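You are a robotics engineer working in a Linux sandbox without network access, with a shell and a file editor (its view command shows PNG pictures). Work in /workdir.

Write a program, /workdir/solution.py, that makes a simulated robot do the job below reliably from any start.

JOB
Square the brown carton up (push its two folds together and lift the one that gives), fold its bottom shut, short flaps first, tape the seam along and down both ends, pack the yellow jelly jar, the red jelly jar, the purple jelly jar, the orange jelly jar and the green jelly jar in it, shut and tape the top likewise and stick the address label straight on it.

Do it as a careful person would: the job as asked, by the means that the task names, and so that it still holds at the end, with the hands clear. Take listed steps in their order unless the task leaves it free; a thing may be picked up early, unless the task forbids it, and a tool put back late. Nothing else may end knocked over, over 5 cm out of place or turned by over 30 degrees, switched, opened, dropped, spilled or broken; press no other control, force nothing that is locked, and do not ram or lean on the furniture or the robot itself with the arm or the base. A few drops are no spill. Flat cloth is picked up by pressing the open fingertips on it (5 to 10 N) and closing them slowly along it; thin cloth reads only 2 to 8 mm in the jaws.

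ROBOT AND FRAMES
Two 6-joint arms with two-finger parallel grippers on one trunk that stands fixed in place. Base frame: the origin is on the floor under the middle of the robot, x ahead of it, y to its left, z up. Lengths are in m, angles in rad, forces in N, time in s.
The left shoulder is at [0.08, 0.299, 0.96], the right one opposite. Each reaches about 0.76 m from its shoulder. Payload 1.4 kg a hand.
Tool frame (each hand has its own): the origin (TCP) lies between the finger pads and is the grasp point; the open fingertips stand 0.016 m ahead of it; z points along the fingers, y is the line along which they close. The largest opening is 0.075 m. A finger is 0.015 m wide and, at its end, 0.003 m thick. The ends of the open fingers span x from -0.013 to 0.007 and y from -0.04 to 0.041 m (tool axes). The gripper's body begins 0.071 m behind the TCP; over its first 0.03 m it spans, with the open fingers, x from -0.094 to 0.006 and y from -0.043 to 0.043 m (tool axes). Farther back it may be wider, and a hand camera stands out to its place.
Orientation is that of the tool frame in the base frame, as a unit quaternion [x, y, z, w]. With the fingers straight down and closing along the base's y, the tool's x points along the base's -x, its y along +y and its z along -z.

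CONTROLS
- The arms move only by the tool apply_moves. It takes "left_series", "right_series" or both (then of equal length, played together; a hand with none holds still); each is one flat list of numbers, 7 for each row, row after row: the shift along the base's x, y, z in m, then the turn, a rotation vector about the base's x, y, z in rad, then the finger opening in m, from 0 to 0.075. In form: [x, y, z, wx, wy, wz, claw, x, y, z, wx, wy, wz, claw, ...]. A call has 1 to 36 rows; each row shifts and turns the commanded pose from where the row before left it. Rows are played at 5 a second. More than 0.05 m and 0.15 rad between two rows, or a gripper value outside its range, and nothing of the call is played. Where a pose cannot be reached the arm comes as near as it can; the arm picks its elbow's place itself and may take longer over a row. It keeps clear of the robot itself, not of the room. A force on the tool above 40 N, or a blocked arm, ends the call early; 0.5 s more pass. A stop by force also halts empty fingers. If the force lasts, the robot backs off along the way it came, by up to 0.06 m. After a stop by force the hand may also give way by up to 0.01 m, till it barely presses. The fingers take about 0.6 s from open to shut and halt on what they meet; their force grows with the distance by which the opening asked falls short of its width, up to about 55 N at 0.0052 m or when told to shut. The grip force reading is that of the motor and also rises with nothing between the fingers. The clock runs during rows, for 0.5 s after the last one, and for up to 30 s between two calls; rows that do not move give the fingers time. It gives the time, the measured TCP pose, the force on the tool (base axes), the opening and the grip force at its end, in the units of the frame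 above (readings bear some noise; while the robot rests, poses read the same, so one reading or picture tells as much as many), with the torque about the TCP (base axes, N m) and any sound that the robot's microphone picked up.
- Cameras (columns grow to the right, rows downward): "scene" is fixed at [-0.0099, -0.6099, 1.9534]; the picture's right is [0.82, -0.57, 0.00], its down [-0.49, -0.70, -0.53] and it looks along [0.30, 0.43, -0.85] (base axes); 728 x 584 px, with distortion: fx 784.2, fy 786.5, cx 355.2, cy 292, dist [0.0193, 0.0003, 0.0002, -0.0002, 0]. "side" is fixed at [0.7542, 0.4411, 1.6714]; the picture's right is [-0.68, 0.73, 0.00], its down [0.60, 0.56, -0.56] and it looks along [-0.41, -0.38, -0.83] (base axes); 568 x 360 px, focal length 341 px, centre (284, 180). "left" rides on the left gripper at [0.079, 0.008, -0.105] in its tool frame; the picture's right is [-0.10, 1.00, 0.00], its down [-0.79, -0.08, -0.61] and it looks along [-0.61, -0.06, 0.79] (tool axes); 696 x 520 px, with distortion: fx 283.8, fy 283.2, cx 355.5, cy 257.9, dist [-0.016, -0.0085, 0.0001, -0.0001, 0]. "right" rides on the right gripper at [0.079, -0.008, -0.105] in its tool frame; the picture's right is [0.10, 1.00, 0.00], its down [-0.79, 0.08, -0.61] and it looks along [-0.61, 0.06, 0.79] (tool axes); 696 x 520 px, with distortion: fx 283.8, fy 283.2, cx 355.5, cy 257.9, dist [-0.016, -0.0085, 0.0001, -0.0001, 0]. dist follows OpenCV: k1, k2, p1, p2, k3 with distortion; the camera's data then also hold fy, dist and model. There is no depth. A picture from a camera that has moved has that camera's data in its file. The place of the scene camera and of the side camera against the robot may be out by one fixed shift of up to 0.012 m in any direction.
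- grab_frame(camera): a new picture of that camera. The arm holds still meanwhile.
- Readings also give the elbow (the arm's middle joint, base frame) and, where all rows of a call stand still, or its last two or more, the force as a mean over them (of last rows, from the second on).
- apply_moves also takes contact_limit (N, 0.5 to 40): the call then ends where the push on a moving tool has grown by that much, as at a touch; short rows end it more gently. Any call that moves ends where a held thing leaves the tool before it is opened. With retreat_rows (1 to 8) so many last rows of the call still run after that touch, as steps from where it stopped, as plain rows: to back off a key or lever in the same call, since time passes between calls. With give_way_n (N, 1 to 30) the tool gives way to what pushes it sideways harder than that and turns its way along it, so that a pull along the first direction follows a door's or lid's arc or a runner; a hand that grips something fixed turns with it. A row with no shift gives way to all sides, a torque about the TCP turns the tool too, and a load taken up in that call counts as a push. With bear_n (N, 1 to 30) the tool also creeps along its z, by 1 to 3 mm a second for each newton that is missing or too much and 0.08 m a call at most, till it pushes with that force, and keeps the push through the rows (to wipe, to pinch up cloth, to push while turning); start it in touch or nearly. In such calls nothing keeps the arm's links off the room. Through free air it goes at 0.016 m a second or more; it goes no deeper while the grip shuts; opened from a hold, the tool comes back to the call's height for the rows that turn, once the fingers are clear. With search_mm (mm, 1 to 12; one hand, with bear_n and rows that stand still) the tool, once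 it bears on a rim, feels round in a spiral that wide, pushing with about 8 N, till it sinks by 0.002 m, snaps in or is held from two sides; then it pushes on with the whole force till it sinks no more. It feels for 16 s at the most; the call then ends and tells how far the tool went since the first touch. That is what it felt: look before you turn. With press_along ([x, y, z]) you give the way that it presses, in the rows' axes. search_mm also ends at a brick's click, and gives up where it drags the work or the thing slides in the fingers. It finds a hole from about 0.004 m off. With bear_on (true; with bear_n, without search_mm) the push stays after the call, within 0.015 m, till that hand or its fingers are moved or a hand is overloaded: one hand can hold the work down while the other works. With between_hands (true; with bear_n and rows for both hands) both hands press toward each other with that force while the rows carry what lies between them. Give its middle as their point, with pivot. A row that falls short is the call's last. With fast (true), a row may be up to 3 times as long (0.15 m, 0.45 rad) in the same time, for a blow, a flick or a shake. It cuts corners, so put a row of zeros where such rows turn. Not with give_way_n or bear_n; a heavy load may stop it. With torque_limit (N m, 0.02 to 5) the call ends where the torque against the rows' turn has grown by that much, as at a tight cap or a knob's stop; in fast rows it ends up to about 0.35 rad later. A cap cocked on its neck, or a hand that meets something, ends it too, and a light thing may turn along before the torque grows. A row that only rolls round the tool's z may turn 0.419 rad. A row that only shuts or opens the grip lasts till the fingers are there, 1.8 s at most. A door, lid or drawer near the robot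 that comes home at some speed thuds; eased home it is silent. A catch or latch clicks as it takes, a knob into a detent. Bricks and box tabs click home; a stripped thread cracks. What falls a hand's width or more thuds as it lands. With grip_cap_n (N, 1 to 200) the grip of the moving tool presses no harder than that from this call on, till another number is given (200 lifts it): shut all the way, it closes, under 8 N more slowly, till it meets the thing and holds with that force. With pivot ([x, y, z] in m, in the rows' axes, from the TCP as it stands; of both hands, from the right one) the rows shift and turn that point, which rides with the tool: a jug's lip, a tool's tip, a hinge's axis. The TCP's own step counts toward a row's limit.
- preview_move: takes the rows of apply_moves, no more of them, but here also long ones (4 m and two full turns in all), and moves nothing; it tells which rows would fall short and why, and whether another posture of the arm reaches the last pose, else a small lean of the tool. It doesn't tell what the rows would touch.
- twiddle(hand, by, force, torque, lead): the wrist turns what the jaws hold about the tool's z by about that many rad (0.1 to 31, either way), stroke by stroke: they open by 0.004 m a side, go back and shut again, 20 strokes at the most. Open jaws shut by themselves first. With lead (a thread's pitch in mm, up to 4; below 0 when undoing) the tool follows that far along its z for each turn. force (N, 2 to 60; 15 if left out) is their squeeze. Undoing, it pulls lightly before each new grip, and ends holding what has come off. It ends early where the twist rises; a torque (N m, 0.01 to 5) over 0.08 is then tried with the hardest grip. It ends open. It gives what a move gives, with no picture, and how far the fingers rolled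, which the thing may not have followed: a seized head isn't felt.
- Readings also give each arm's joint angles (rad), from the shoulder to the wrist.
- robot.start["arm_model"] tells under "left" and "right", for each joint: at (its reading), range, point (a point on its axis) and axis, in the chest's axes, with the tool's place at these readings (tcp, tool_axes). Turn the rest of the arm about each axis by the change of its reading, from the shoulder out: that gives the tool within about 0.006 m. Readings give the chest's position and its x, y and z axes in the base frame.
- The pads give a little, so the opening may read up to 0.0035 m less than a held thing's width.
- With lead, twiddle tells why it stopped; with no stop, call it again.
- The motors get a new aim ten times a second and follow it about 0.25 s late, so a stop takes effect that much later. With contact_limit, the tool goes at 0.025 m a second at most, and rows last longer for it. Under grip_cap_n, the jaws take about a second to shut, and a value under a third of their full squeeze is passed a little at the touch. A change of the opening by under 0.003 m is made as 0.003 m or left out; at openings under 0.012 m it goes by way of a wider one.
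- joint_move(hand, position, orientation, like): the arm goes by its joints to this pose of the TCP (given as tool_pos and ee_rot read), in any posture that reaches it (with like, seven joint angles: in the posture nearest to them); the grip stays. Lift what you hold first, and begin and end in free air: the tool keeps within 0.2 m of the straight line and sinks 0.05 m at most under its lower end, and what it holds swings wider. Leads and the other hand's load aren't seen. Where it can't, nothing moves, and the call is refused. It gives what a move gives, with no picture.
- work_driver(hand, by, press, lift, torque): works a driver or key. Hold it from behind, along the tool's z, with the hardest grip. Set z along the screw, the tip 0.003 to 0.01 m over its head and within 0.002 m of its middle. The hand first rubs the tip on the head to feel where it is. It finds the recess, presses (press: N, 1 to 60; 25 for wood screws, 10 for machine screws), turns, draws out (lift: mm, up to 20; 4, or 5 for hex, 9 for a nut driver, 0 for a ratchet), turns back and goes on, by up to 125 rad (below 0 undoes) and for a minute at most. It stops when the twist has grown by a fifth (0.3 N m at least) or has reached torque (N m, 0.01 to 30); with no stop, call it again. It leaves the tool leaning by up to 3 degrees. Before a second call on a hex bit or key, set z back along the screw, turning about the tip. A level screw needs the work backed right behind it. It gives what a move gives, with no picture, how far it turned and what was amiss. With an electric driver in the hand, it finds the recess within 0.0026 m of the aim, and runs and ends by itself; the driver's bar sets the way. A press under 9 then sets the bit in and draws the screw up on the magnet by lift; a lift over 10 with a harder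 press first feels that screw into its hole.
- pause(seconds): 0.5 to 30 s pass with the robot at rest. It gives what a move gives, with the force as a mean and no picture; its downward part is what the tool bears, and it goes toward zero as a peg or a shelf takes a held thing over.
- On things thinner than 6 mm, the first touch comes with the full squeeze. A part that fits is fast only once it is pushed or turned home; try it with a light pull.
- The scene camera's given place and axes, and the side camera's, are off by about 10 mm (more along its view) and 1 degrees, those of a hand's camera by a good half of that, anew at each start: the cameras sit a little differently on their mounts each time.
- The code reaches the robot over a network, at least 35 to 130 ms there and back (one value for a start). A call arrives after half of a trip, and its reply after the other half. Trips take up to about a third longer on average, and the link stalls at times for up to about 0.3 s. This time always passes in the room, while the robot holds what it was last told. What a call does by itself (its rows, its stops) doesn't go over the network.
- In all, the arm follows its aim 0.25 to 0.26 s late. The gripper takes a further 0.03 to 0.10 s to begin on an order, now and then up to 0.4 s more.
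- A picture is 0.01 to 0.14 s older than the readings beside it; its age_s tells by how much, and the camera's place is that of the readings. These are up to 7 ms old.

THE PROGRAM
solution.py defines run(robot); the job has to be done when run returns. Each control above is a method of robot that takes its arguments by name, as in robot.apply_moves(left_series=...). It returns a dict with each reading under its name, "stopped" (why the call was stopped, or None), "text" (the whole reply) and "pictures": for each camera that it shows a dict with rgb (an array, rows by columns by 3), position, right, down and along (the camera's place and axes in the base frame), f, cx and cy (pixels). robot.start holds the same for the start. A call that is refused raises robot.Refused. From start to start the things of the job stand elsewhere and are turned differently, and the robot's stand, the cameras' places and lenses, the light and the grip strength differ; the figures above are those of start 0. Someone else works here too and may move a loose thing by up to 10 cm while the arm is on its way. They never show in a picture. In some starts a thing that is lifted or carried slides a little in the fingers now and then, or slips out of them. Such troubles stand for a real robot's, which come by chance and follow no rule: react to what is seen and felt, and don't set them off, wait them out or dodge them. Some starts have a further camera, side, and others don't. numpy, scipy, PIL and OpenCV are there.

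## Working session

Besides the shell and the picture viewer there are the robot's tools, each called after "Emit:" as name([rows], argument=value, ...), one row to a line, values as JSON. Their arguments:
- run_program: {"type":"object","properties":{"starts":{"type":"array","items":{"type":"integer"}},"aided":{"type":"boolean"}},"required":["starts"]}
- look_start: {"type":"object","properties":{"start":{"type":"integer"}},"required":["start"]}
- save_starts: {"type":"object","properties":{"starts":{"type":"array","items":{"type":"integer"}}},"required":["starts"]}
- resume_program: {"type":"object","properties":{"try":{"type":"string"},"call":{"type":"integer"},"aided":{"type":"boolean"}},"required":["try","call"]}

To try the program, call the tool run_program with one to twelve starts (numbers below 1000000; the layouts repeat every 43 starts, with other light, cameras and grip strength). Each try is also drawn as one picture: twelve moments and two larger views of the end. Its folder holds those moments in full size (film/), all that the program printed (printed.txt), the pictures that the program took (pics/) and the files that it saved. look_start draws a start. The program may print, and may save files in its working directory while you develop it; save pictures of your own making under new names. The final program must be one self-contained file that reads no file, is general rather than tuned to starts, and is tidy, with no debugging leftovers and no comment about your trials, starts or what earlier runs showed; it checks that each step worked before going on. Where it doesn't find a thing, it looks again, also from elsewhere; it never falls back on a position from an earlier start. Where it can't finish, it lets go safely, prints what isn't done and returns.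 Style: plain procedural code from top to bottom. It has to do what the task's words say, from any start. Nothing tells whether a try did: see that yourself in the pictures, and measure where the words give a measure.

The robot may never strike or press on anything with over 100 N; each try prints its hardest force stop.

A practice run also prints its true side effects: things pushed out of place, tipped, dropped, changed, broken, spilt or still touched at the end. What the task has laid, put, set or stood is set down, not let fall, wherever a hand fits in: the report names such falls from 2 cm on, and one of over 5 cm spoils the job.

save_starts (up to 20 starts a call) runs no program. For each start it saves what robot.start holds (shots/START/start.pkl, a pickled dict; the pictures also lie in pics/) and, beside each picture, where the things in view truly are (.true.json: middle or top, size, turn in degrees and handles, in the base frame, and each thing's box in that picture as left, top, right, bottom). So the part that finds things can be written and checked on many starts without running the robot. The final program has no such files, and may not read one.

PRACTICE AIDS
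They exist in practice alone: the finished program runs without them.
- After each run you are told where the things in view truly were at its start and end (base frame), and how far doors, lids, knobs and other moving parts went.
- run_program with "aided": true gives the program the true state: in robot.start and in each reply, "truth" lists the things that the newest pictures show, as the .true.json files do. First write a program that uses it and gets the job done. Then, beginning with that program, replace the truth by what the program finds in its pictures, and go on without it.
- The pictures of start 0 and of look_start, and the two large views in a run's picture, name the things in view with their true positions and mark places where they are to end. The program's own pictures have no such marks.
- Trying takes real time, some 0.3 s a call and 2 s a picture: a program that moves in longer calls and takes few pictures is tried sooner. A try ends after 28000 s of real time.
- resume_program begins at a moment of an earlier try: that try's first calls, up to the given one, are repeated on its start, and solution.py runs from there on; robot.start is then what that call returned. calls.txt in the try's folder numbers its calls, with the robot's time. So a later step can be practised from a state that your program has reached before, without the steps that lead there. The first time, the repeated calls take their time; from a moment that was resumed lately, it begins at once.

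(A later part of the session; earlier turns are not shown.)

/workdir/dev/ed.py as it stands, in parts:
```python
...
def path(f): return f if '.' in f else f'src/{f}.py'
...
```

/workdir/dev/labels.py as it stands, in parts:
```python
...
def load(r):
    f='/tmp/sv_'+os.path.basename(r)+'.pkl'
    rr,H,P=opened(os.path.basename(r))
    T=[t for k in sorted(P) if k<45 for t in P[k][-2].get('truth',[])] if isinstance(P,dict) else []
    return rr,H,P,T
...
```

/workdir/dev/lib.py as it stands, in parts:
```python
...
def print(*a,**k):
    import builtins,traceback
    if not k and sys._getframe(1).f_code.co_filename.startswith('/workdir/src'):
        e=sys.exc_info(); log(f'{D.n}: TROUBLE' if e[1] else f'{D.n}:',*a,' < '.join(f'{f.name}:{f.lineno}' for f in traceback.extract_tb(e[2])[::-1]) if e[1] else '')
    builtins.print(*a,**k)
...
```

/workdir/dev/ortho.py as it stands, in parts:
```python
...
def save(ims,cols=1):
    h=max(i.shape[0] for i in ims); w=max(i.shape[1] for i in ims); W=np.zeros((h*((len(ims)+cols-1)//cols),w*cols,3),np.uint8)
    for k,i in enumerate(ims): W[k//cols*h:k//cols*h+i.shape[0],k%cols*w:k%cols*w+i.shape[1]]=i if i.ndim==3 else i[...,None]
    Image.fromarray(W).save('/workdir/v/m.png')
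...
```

View /workdir/v/w2.png

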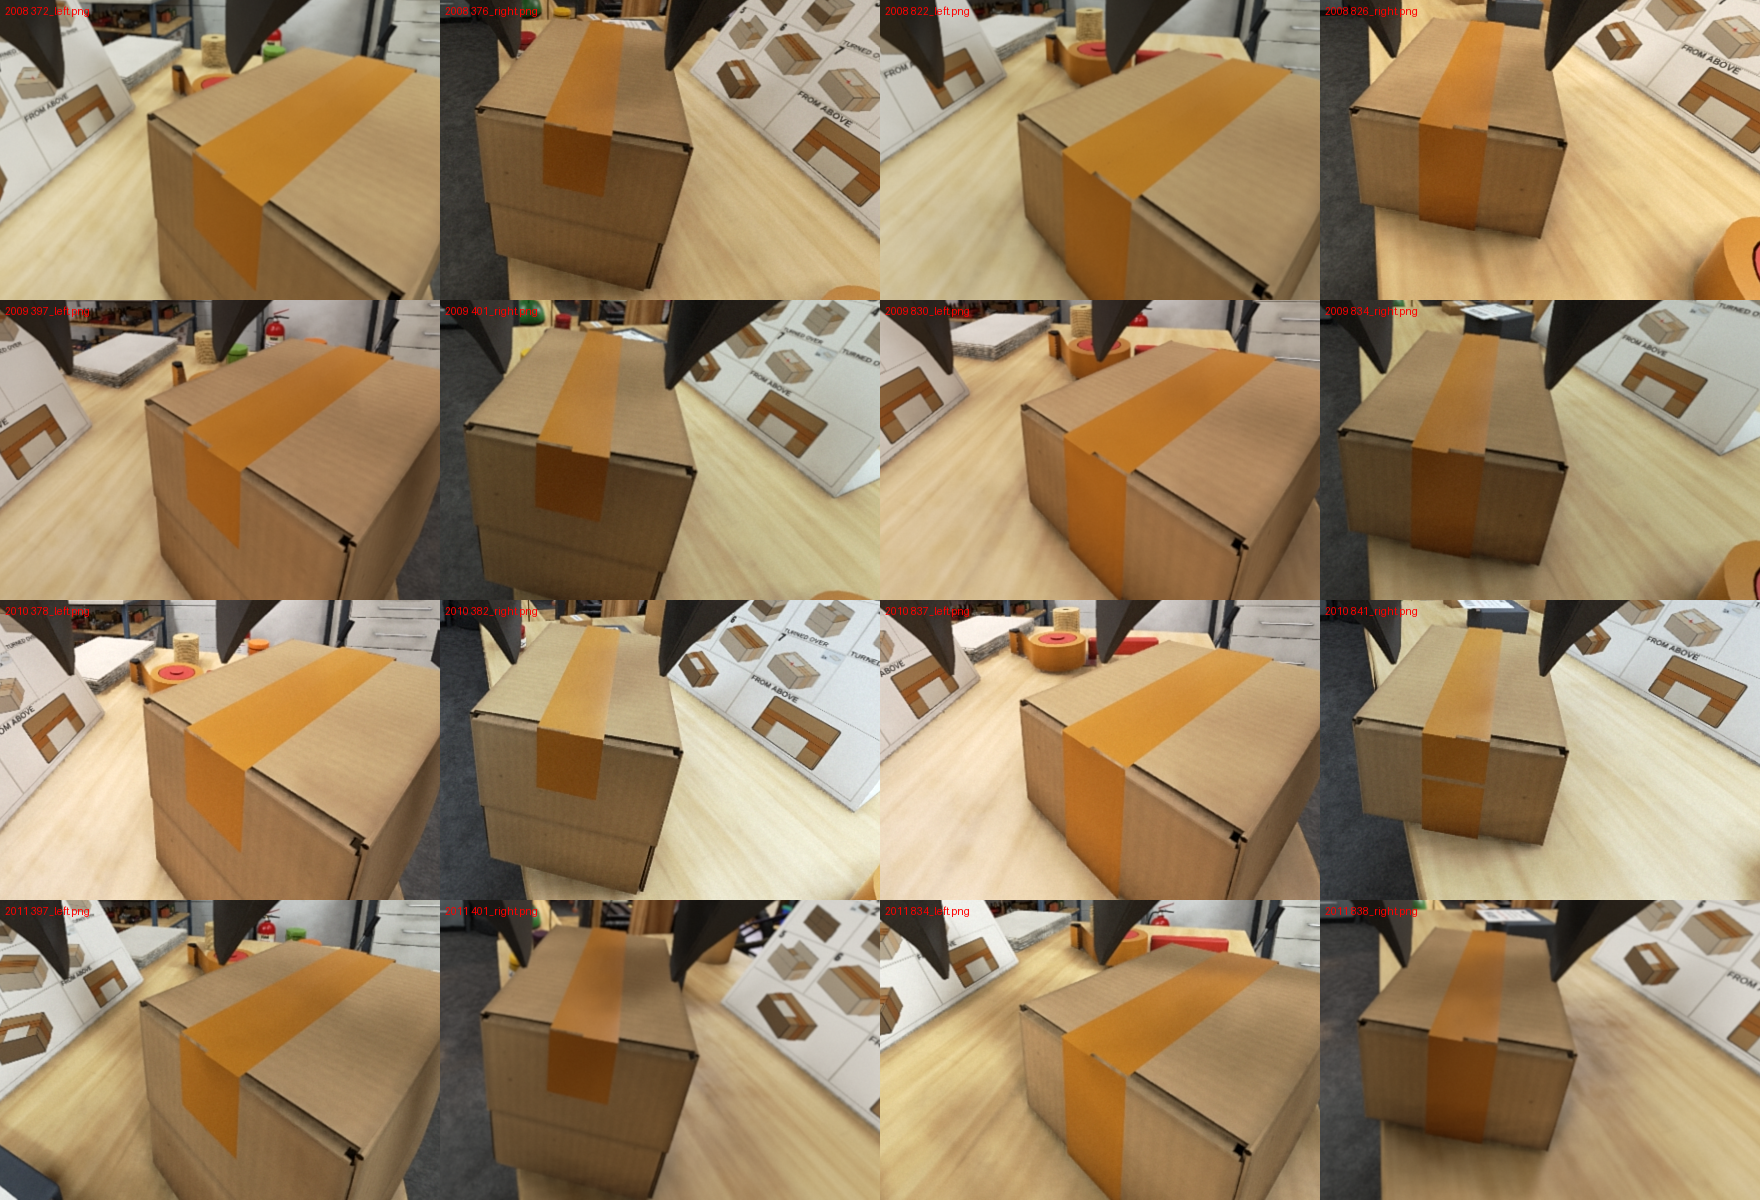

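```bash
cd /workdir; cat > dev/mont_jars.py <<'E'
import glob,sys,json,os
import numpy as np, cv2
from PIL import Image, ImageDraw
sys.path.insert(0,'dev')
def num(f): return int(os.path.basename(f).split('_')[0])
ds=sorted(glob.glob('runs/143_start*'))
M=Image.new('RGB',(440*4,380*3)); L=Image.new('RGB',(440*4,380*3))
for i,d in enumerate(ds):
    sc=sorted(glob.glob(d+'/pics/*_scene.png'),key=num)
    ex=lambda n,c: os.path.exists(f'{d}/pics/{n:03d}_{c}.png')
    kind=['T' if ex(num(f)-1,'right') and ex(num(f)-2,'left') else 'R' if ex(num(f)-1,'right') else 'L' if ex(num(f)-1,'left') else '-' for f in sc]
    print(d[-4:],' '.join(f'{num(f)}{k}' for f,k in zip(sc,kind) if 400<num(f)<760))
    s=''.join(kind); j=max(k for k in range(len(s)-7) if s[k] in 'LR' and s[k+1:k+7]=='TTTTTT' and num(sc[k])>450)
    def crop(f,p,half):
        J=json.load(open(f[:-4]+'.json')); v=np.array(p)-J['position']
        z=v@J['along']; u=J['cx']+J['f']*(v@J['right'])/z; w=J['cy']+J['f']*(v@J['down'])/z
        return Image.open(f).convert('RGB').crop((int(u-half),int(w-half*380/440),int(u+half),int(w+half*380/440))).resize((440,380),Image.LANCZOS)
    t=crop(sc[j+1],(0.38,0,0.80),140); ImageDraw.Draw(t).text((5,5),d[-4:]+' '+os.path.basename(sc[j+1]),fill=(255,0,0)); M.paste(t,((i%4)*440,(i//4)*380))
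    t=crop(sc[-1],(0.38,0,0.83),110); ImageDraw.Draw(t).text((5,5),d[-4:]+' '+os.path.basename(sc[-1]),fill=(255,0,0)); L.paste(t,((i%4)*440,(i//4)*380))
M.save('v/j.png'); L.save('v/l.png')
E
python3 dev/mont_jars.py
```

```text
2000 406T 420T 425T 436T 444L 450L 459T 475L 479L 484L 492T 505L 509L 519T 535R 539R 549T 561R 565R 574T 600T 611T 623T 650T 664T 671T 696T 711T 723T 727R 738T
2001 405T 419T 424T 435T 444L 453L 463T 478L 484L 493T 511L 515L 524T 541R 546R 554T 572R 577R 585T 605T 616T 629T 654T 669T 688T 695T 725T 739T 751T 755R
2002 407T 423T 429T 443T 451L 455L 466T 481L 486L 497T 513L 518L 526T 543R 548R 559T 574R 579R 589T 611T 622T 635T 662T 677T 682T 689T 718T 731T 748T 752R
2003 404T 418T 426L 430L 435L 443T 457L 462L 473T 486L 491L 504L 508L 518T 534R 539R 548T 560R 565R 576T 599T 610T 622T 648T 661T 668T 699T 714T 726T 730R 743T
2004 442T 456T 470T 475T 487T 495L 499L 504L 516T 530L 534L 543T 558L 563L 573T 589R 594R 603T 617R 624R 636T 661T 672T 684T 708T 722T 729T 759T
2005 410T 415T 429T 437L 441L 445L 455T 469L 474L 482T 498L 502L 513T 527R 532R 542T 559R 568R 579T 601T 612T 625T 651T 665T 670T 677T 707T 722T 736T 740R 750T
2006 408T 416R 421R 437R 441R 445R 456T 472L 477L 485T 499L 503L 508L 517T 529R 534R 555T 559R 564R 577R 581R 586R 594T 611R 620R 633T 655T 666T 679T 705T 718T 725T 754T
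2007 406T 459T 473T 487T 493T 503T 511L 515L 520L 532T 546L 550L 555L 568T 587L 592L 600T 615R 619R 632T 646R 651R 668R 672R 677R 686T 704T 715T 728T 753T
2008 413T 421L 427L 438T 452L 456L 461L 471T 484L 494L 506T 521R 526R 535T 554R 559R 569T 596T 607T 619T 645T 658T 665T 691T 705T 717T 721R 731T
2009 408T 419T 424T 434T 442L 447L 455T 472L 478L 490T 503L 508L 521T 535R 539R 549T 565R 571R 579T 600T 611T 624T 650T 664T 671T 700T 715T 730T 734R 744T
2010 401T 406T 419T 427L 431L 448T 452L 458L 467T 482L 486L 491L 503T 516L 521L 529T 544R 549R 562T 575R 580R 588T 609T 620T 633T 659T 673T 680T 709T 723T 738T 742R 752T
2011 408T 419T 424T 436T 444L 448L 457T 471L 475L 480L 489T 501L 506L 514T 529R 534R 544T 560R 565R 574T 595T 606T 619T 646T 659T 666T 696T 709T 721T 725R 735T
```

View /workdir/v/j.png

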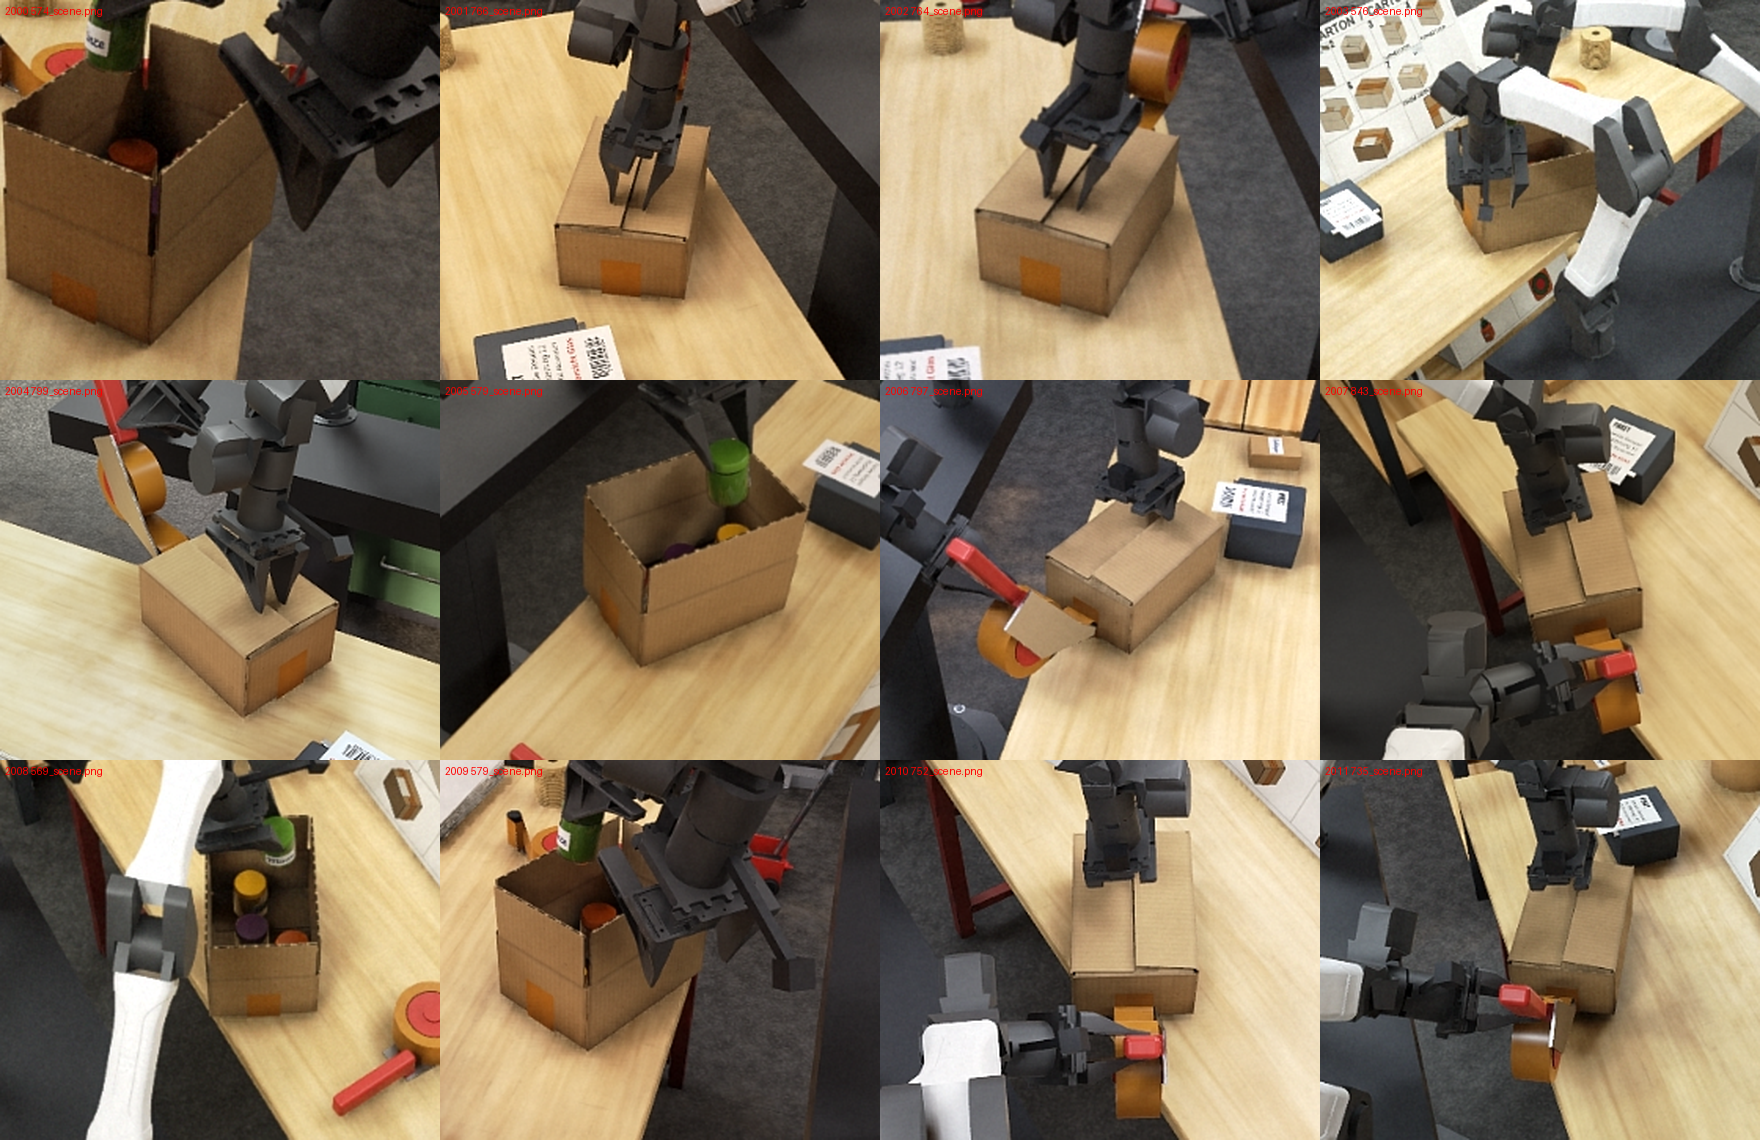

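```bash
cd /workdir; cat > dev/mont_jars2.py <<'E'
from PIL import Image, ImageDraw
N={2000:600,2001:605,2002:611,2003:599,2004:661,2005:601,2006:655,2007:704,2008:596,2009:600,2010:609,2011:595}
M=Image.new('RGB',(320*6,240*4))
for i,(s,n) in enumerate(N.items()):
    for k,(dn,c) in enumerate(((2,'left'),(1,'right'))):
        t=Image.open(f'runs/143_start{s}/pics/{n-dn}_{c}.png').convert('RGB').crop((100,0,620,390)).resize((320,240),Image.LANCZOS).point(lambda v:int(255*(v/255)**0.7))
        ImageDraw.Draw(t).text((5,5),f'{s} {c}',fill=(255,0,0)); M.paste(t,(((i%3)*2+k)*320,(i//3)*240))
M.save('v/j.png')
E
python3 dev/mont_jars2.py
```

```text
(no output)
```

View /workdir/v/j.png

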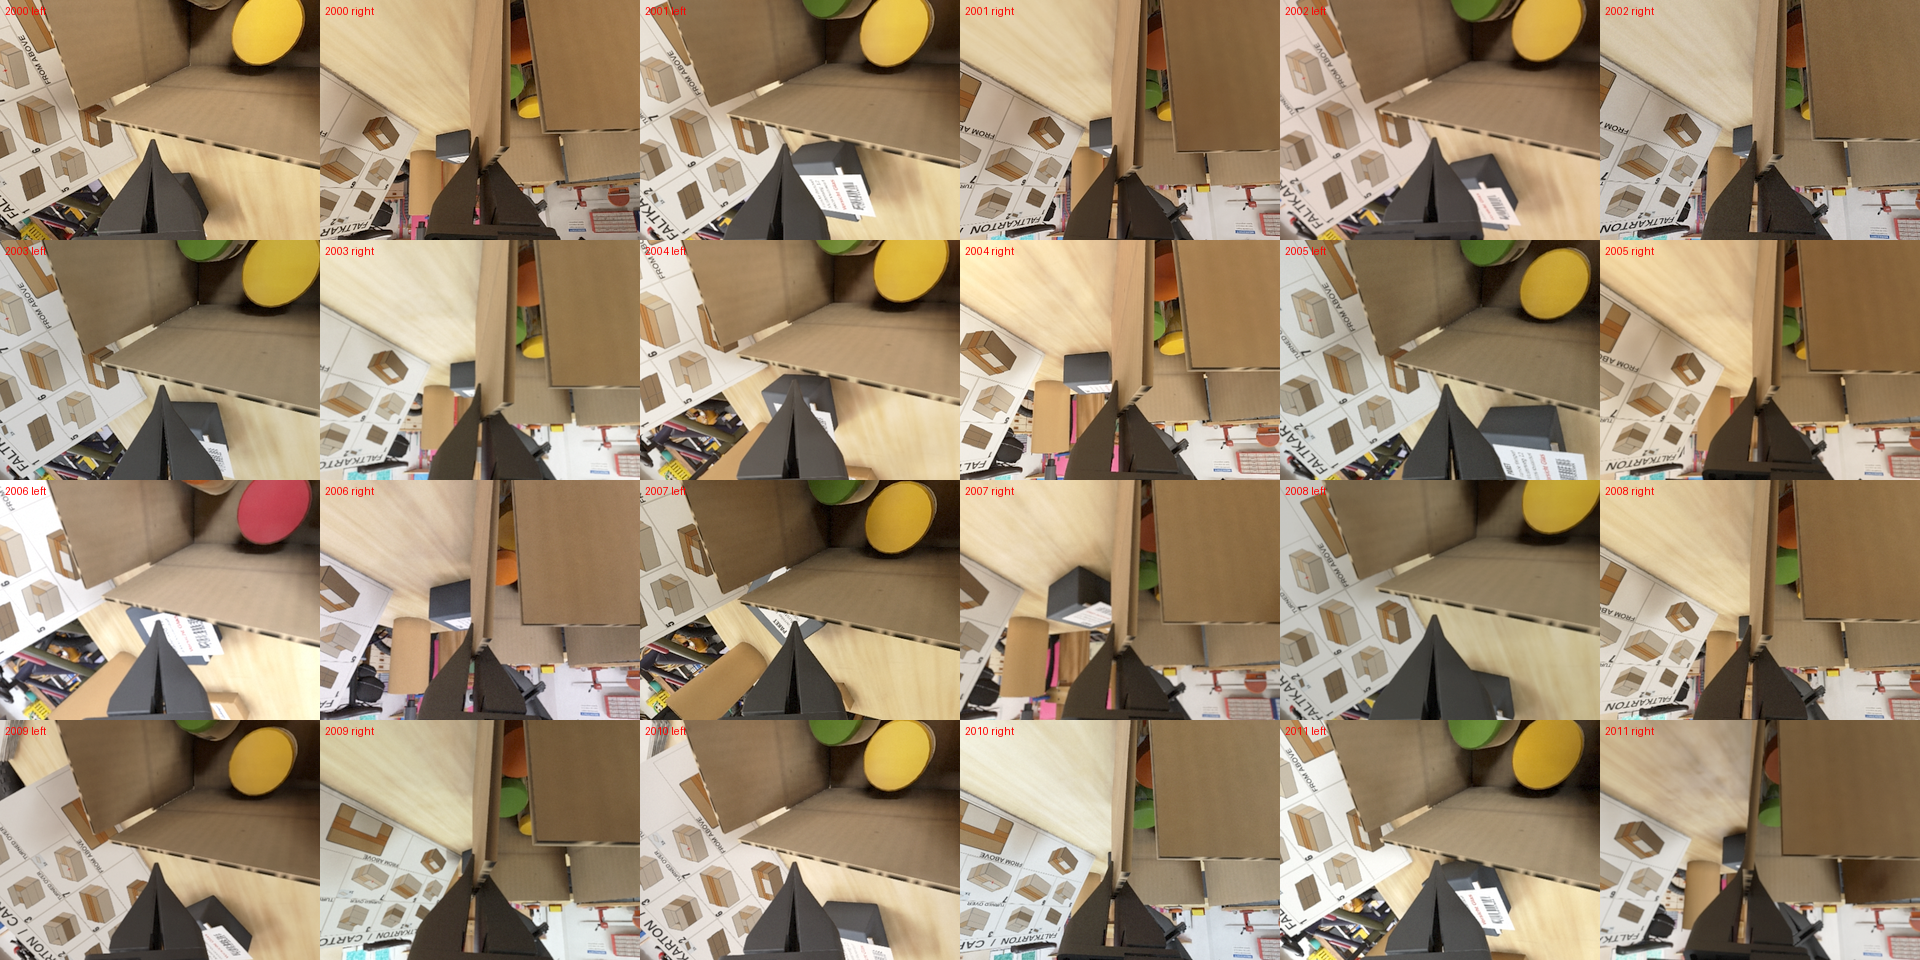

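```bash
cd /workdir; cat > dev/mont_jars2.py <<'E'
from PIL import Image, ImageDraw
N={2000:574,2001:585,2002:589,2003:576,2004:636,2005:579,2006:633,2007:686,2008:569,2009:579,2010:588,2011:574}
M=Image.new('RGB',(320*6,240*4))
for i,(s,n) in enumerate(N.items()):
    for k,(dn,c) in enumerate(((2,'left'),(1,'right'))):
        t=Image.open(f'runs/143_start{s}/pics/{n-dn}_{c}.png').convert('RGB').crop((60,0,640,435)).resize((320,240),Image.LANCZOS).point(lambda v:int(255*(v/255)**0.7))
        ImageDraw.Draw(t).text((5,5),f'{s} {c}',fill=(255,0,0)); M.paste(t,(((i%3)*2+k)*320,(i//3)*240))
M.save('v/j.png')
E
python3 dev/mont_jars2.py
```

```text
(no output)
```

View /workdir/v/j.png

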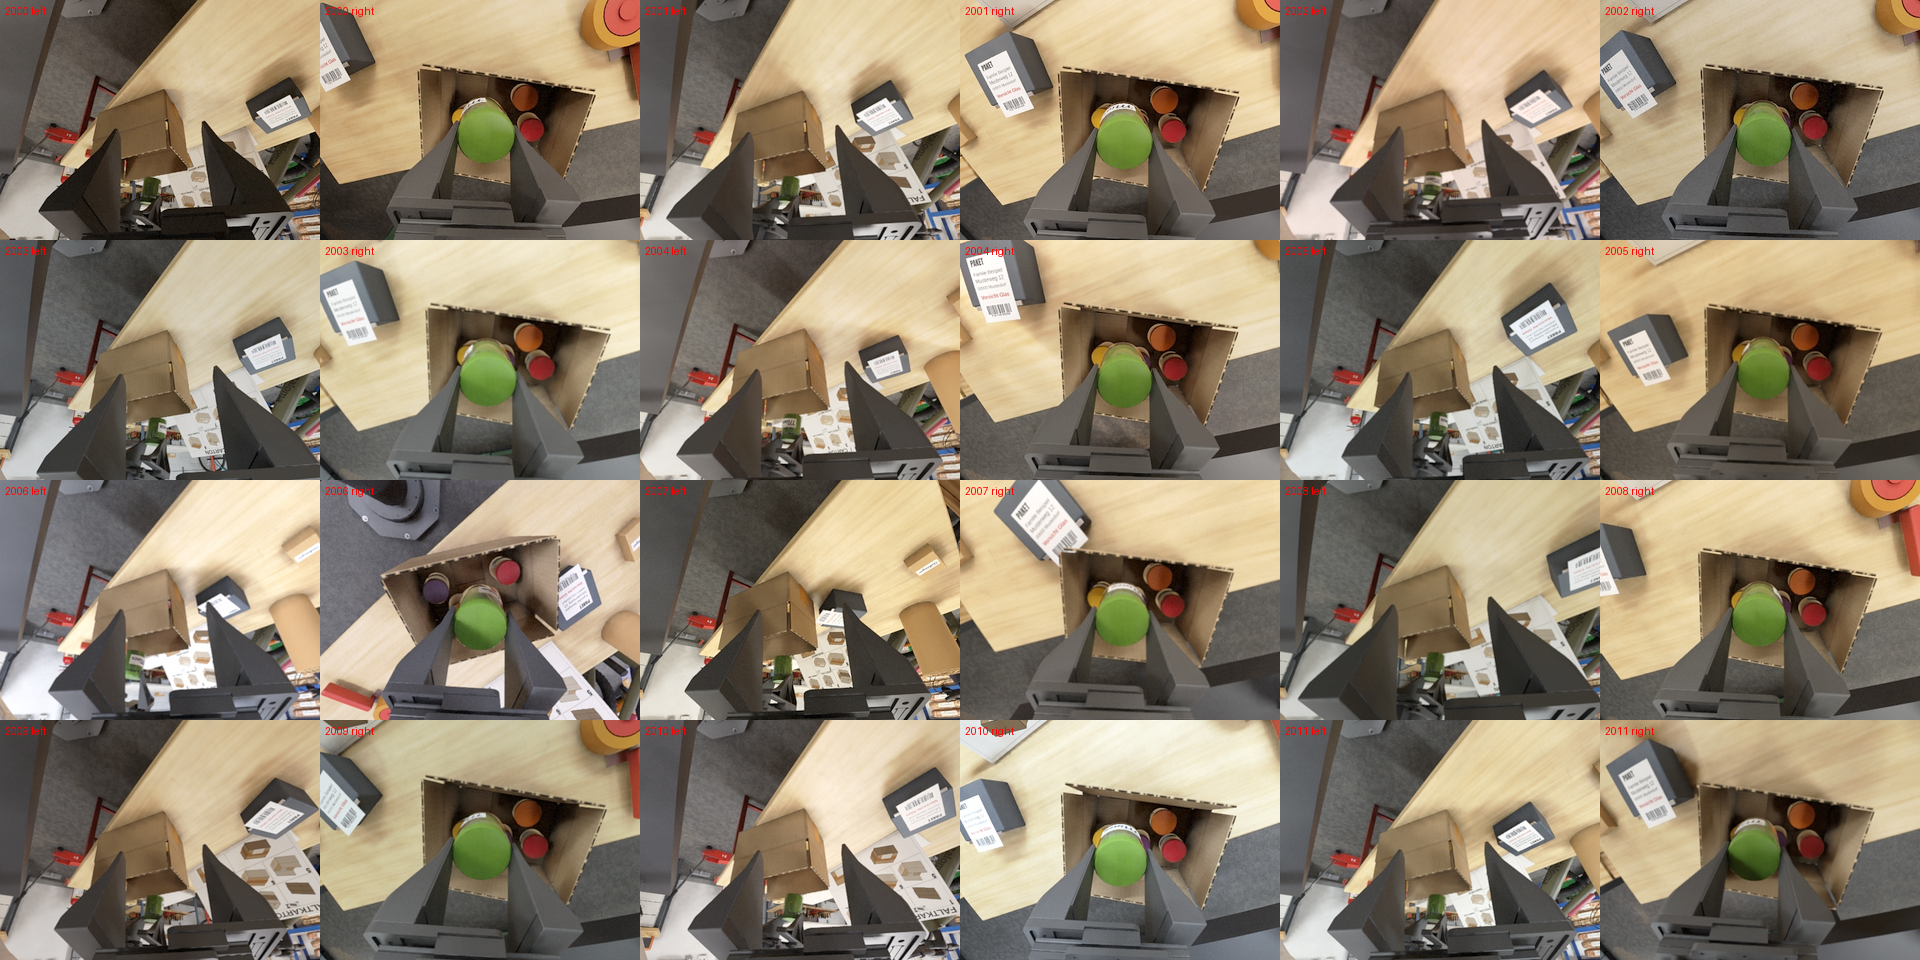

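```bash
cd /workdir; cat > dev/mont_lab.py <<'E'
import glob,os
from PIL import Image, ImageDraw
num=lambda f:int(os.path.basename(f).split('_')[0])
M=Image.new('RGB',(440*4,380*3))
for i,d in enumerate(sorted(glob.glob('runs/143_start*'))):
    f=sorted(glob.glob(d+'/pics/*_left.png'),key=num)[-2]
    t=Image.open(f).convert('RGB').crop((0,0,560,400)).rotate(180).resize((440,314),Image.LANCZOS)
    ImageDraw.Draw(t).text((5,5),d[-4:]+' '+os.path.basename(f),fill=(255,0,0)); M.paste(t,((i%4)*440,(i//4)*320))
M.crop((0,0,1760,960)).save('v/l2.png')
E
python3 dev/mont_lab.py
```

```text
(no output)
```

View /workdir/v/l.png

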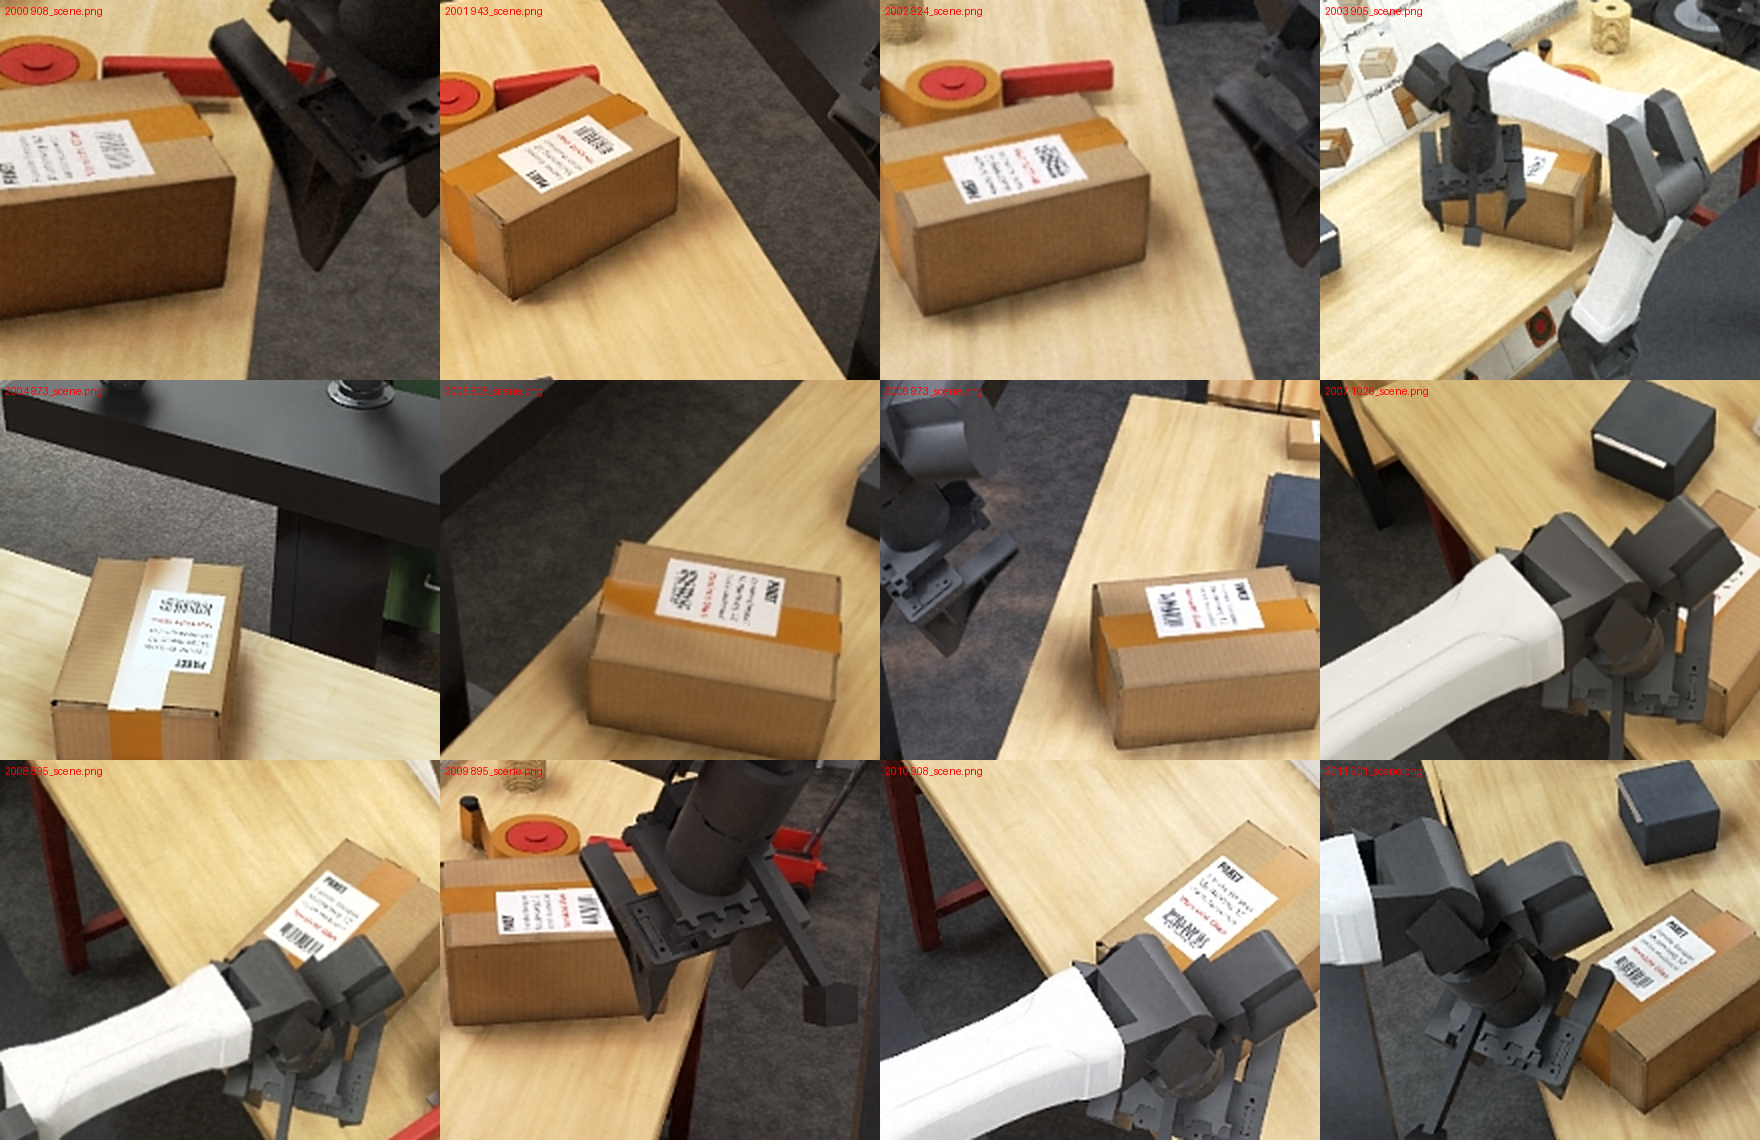

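View /workdir/v/l2.png

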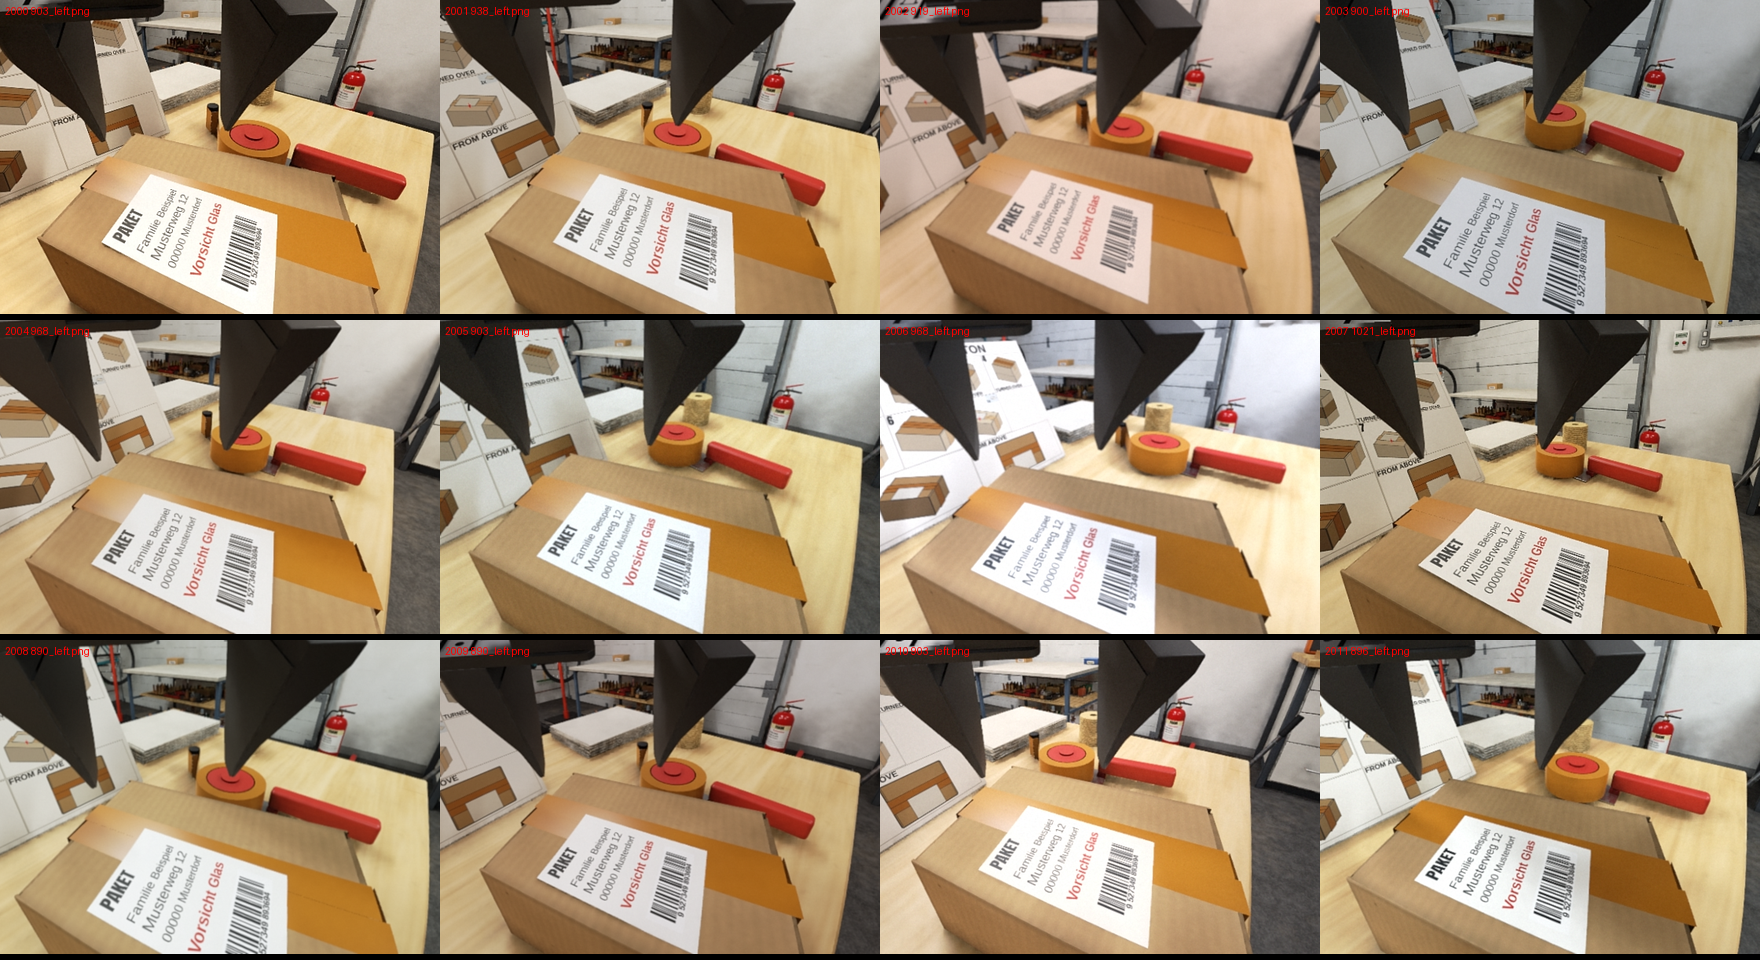

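```bash
cd /workdir; python3 - <<'E'
from PIL import Image
a=Image.open('runs/143_start2007/pics/1021_left.png').convert('RGB').crop((100,0,520,230)).rotate(180).resize((1260,690),Image.LANCZOS)
b=Image.open('runs/143_start2007/pics/1024_left.png').convert('RGB').rotate(180)
M=Image.new('RGB',(1260+696,690)); M.paste(a,(0,0)); M.paste(b,(1260,0)); M.save('v/m.png')
E
grep -n "^# -* the label" -A215 solution.py | cut -c1-200; ls runs/143_start2007/pics | grep png | sort -n | tail -32 | tr '\n' ' '
```

```text
2502:# ---------------------------------------------------------------- the label
2503-
2504-LABEL_YAW, LABEL_LANE, FAR_END, FREE_LENGTH, ASIDE = -166, -0.027, -0.057, 0.1, 0.4
2505-LABEL_PLACE = 0.49, -0.04, -160
2506-
2507-
2508-def turn_for_label():
2509-    """Pushes the near wall by its left end, so that the carton turns till the left hand can lay the label along it."""
2510-    see_carton(0.005, 2)
2511-    for _ in range(3):
2512-        pivot = S.box.middle + 0.085 * S.box.axes[:, 0]
2513-        if S.box.yaw > LABEL_YAW + 9:
2514-            middle = pivot + rot_z(rad(LABEL_YAW - S.box.yaw)) @ (S.box.middle - pivot)
2515-            push_carton(LEFT, vec(-0.085, -HALF_WIDTH - CARD, -0.03), EY, ACROSS_FLAT, 0.0, middle, LABEL_YAW)
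2516-
2517-
2518-def make_room_for_label():
2519-    """Pushes the carton to the right while the left hand would meet it on taking the label."""
2520-    for _ in range(3):
2521-        room = gaps(pose_balls(LEFT, label_grip(S.things[LABEL])), S.box.boxes).min()
2522-        if room < 0.008:
2523-            middle = S.box.middle + min(0.022 - room, 0.04) * S.box.axes[:, 1]
2524-            push_carton(LEFT, vec(-0.01, -HALF_WIDTH - CARD, -0.04), EY, pointing(90, 30), 0.06, middle, S.box.yaw)
2525-
2526-
2527-def still_on_feeder(label):
2528-    return agreement([look(camera) for camera in CAMERAS], outline_at(label.p, label.R, [LABEL_EDGES], [FEEDER]), 3) > 0.5
2529-
2530-
2531-def seen_on_carton(views):
2532-    spots = S.box.middle + (patch(-0.045, 0.045, -0.03, 0.03) + (0, LABEL_LANE, CARD)) @ S.box.axes.T
2533-    return any(colour_layer([view], spots[None], "white").mean() > 0.35 for view in views)
2534-
2535-
2536-def label_grip(label):
2537-    """Open jaws over and under the end that stands out from the feeder."""
2538-    def at_tilt(tilt):
2539-        return on(frame(label.p, label.R), (0.014 - LABEL_HALF[0], 0, 0), pointing(0, tilt, -90), 0.03)
2540-
2541-    return at_tilt(choose((62, 56, 68, 50), lambda tilt: spare(LEFT, [at_tilt(tilt)], back=0.08))[0])
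2542-
2543-
2544-def take_label():
2545-    rest(RIGHT, aside=ASIDE)
2546-    goal = approach(LEFT, LABEL, label_grip, 0.08)
2547-    label = S.things[LABEL]
2548-    move(LEFT, (goal[0] - 0.03 * label.R[:, 0], *goal[1:]), speed=0.06)
2549-    settle(LEFT)
2550-    move(LEFT, goal, speed=0.04)
2551-    settle(LEFT)
2552-    close(LEFT)
2553-    move(LEFT, *[pose(LEFT, goal[0] + label.R @ by) for by in ((-0.01, 0, 0.015), (-0.03, 0, 0.055), (-0.05, 0, 0.115))], speed=0.035)
2554-    hold(LEFT, LABEL, *where(LEFT))
2555-    S.things["feeder"] = label
2556-    travel(LEFT, laying(34, 0.05))
2557-    if still_on_feeder(label):
2558-        unhold(LEFT)
2559-        S.things[LABEL] = S.things.pop("feeder")
2560-        raise Trouble("the label stayed on the feeder")
2561-
2562-
2563-def laying(slope, up=0.0):
2564-    """The left hand, which holds the label at this slope with its far end on the carton."""
2565-    a = rad(slope)
2566-    return at(FAR_END + FREE_LENGTH * np.cos(a), LABEL_LANE, 0.004 + up + FREE_LENGTH * np.sin(a), pointing(180, 68, -90))
2567-
2568-
2569-def press_label():
2570-    """The right fingertips come down on the label's far end and wipe on to its middle."""
2571-    R, _ = choose([pointing(h, t, r) for t in (35, 25, 45) for h in (230, 215, 245) for r in (0, 90, -90)],
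2572-                  lambda R: spare(RIGHT, [at(FAR_END + s, LABEL_LANE, z, R) for s, z in ((0.02, 0.04), (0.05, 0.006))], (), other_arm(RIGHT)))
2573-    travel(RIGHT, at(FAR_END + 0.015, LABEL_LANE, 0.046, R))
2574-    settle(RIGHT)
2575-    move(RIGHT, wiping(0.015, 0), wiping(0.015, 6), wiping(0.05, 6), wiping(0.05, 11), speed=0.04)
2576-
2577-
2578-def wiping(along, press):
2579-    return at(FAR_END + along, LABEL_LANE, 0.006, S.box.axes.T @ S.aim[RIGHT][1], 0.0, (0, 0, -press))
2580-
2581-
2582-def lay_label():
2583-    """The left hand lays the label down from its far end; the right one holds it there while the left draws off."""
2584-    rest(RIGHT, aside=ASIDE)
2585-    see_carton(0.004, 1)
2586-    travel(LEFT, laying(34, 0.03), speed=0.1)
2587-    settle(LEFT)
2588-    move(LEFT, *[laying(slope) for slope in (34, 25, 15, 6)], speed=0.04)
2589-    settle(LEFT)
2590-    press_label()
2591-    unhold(LEFT)
2592-    S.label_on = True
2593-    move(LEFT, *[pose(LEFT, claw=0.012)] * 3)
2594-    back, place = S.box.axes[:, 0], S.aim[LEFT][0]
2595-    move(LEFT, pose(LEFT, place + 0.035 * back), pose(LEFT, place + 0.04 * back + 0.04 * EZ), speed=0.03)
2596-    shift(LEFT, vec(0, 0.1, 0.04))
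2597-    rest(LEFT)
2598-
2599-
2600-def wipe_label():
2601-    if not busy(RIGHT):
2602-        press_label()
2603-    move(RIGHT, wiping(0.05, 5), wiping(0.108, 5), speed=0.04)
2604-    lift_off(RIGHT)
2605-    rest(RIGHT)
2606-    view = look_from(LEFT, -0.02, -0.02, 0.08, pointing(120, 25))
2607-    see_carton(0.005, 2)
2608-    if not seen_on_carton([view, *S.views]):
2609-        S.label_on = False
2610-        raise Trouble("the label is not on the carton")
2611-
2612-
2613-# ---------------------------------------------------------------- after a trouble
2614-
2615-def back_off(hand):
2616-    """Takes the hand off the work; it lets go of all but a thing that it carries."""
2617-    if S.grip[hand] and not (holds_gun(hand) or holds_jar(hand) or S.grip[hand].name == LABEL):
2618-        S.things[S.grip[hand].name] = S.taken_from[S.grip[hand].name]
2619-        unhold(hand)
2620-    ease(hand)
2621-    if not S.grip[hand] and holds(hand, -1, 1):
2622-        move(hand, *[pose(hand, claw=opening(hand) + 0.015)] * 3)
2623-    p, R = where(hand)
2624-    inside = S.box and S.box.stance == STANDING and (abs(tip_in(S.box, hand)[:2]) < (HALF_LENGTH, HALF_WIDTH)).all()
2625-    if inside or S.grip[hand]:
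2626-        shift(hand, max(0.08, S.box.middle[2] + 0.13 - p[2]) * EZ, speed=0.08)
2627-    else:
2628-        shift(hand, 0.06 * unit(EZ - 2 * R[:, 2]), speed=0.08)
2629-
2630-
2631-def put_back(hand):
2632-    if S.grip[hand].name == GUN:
2633-        put_gun_back()
2634-    elif S.grip[hand].name in JARS:
2635-        stand_jar(hand, S.taken_from[S.grip[hand].name].p)
2636-    elif S.grip[hand].name != LABEL:
2637-        put_jar(hand, S.taken_from[S.grip[hand].name].p, S.taken_from[S.grip[hand].name].R)
2638-
2639-
2640-def withdraw():
2641-    """Empties the hands and takes them out of the way, as far as that can be done."""
2642-    for hand in HANDS:
2643-        with suppress(Trouble):
2644-            back_off(hand)
2645-    for hand in sorted(HANDS, key=lambda h: bool(S.grip[h])):
2646-        with suppress(Trouble):
2647-            if S.grip[hand]:
2648-                put_back(hand)
2649-            rest(hand)
2650-
2651-
2652-def short_flaps_covered():
2653-    return S.box.flaps[NEAR_FLAP] > 15 or S.box.flaps[FAR_FLAP] > 22
2654-
2655-
2656-def see_carton_anew():
2657-    """Bent flaps that no tape holds have sprung half way up, but the short ones may be wedged, or lie under the long ones."""
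2658-    loose = S.box.stance == STANDING and not S.tape_holds
2659-    if loose:
2660-        expect(flaps=S.bent * (0.55, 0.55, 0.5, 0.5))
2661-    see_carton(0.015, 6, 8 * (S.box.skew > 10), (10 + S.bent * (0.11, 0.11, 0.02, 0.02)) * loose)
2662-    if loose and short_flaps_covered():
2663-        expect(flaps=[86, 86, *S.box.flaps[2:]])
2664-        see_carton(0.005, 2, 2, (0, 0, 4, 4))
2665-
2666-
2667-def persist(step, *arguments):
2668-    """Does a step; after a trouble it takes the hands away, looks at the carton again and tries anew."""
2669-    for S.attempt in range(7):
2670-        try:
2671-            if S.attempt and S.box:
2672-                see_carton_anew()
2673-            return step(*arguments)
2674-        except (Trouble, ValueError) as trouble:
2675-            print(f"{step.__name__.replace('_', ' ')}: {trouble}")
2676-            withdraw()
2677-    raise Trouble("a step failed again and again")
2678-
2679-
2680-# ---------------------------------------------------------------- the job
2681-
2682-def square_carton():
2683-    if S.box.stance == LYING:
2684-        clear_the_way()
2685-        clear_gun_away()
2686-    if S.box.skew < 25:
2687-        open_up()
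2688-    if S.box.stance == LYING:
2689-        stand_up()
2690-
2691-
2692-def fold_short_flaps():
2693-    lean = S.box.flaps[FAR_FLAP]
2694-    hold_far_flap(False)
2695-    if S.box.skew < 80:
2696-        square_up()
2697-    else:
2698-        travel(LEFT, before_flap(LEFT_FLAP, *LEFT_TOUCH))
2699-        see_carton(0.005, 2)
2700-    bend_left_flap()
2701-    draw_into_place()
2702-    change_holding_hand(lean)
2703-    fold_right_flap()
2704-    straddle_short_flaps()
2705-
2706-
2707-def fold_shut():
2708-    """Goes on from wherever the flaps stand."""
2709-    if not S.tape_holds:
2710-        covered = short_flaps_covered()
2711-        draw_into_place(covered)
2712-        if not covered:
2713-            fold_short_flaps()
2714-        elif S.box.flaps[NEAR_FLAP] < 15:
2715-            press_short_flaps()
2716-        if S.box.flaps[NEAR_FLAP] < 35:
2717-            bend_long_flaps()
928_left.png 929_right.png 930_scene.png 933_left.png 937_right.png 940_left.png 941_right.png 942_scene.png 948_left.png 949_right.png 950_scene.png 956_left.png 957_right.png 958_scene.png 964_left.png 965_right.png 966_scene.png 972_left.png 973_right.png 974_scene.png 978_left.png 979_scene.png 991_left.png 992_right.png 993_scene.png 996_left.png 997_right.png 998_scene.png 1021_left.png 1024_left.png 1025_right.png 1026_scene.png 
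```

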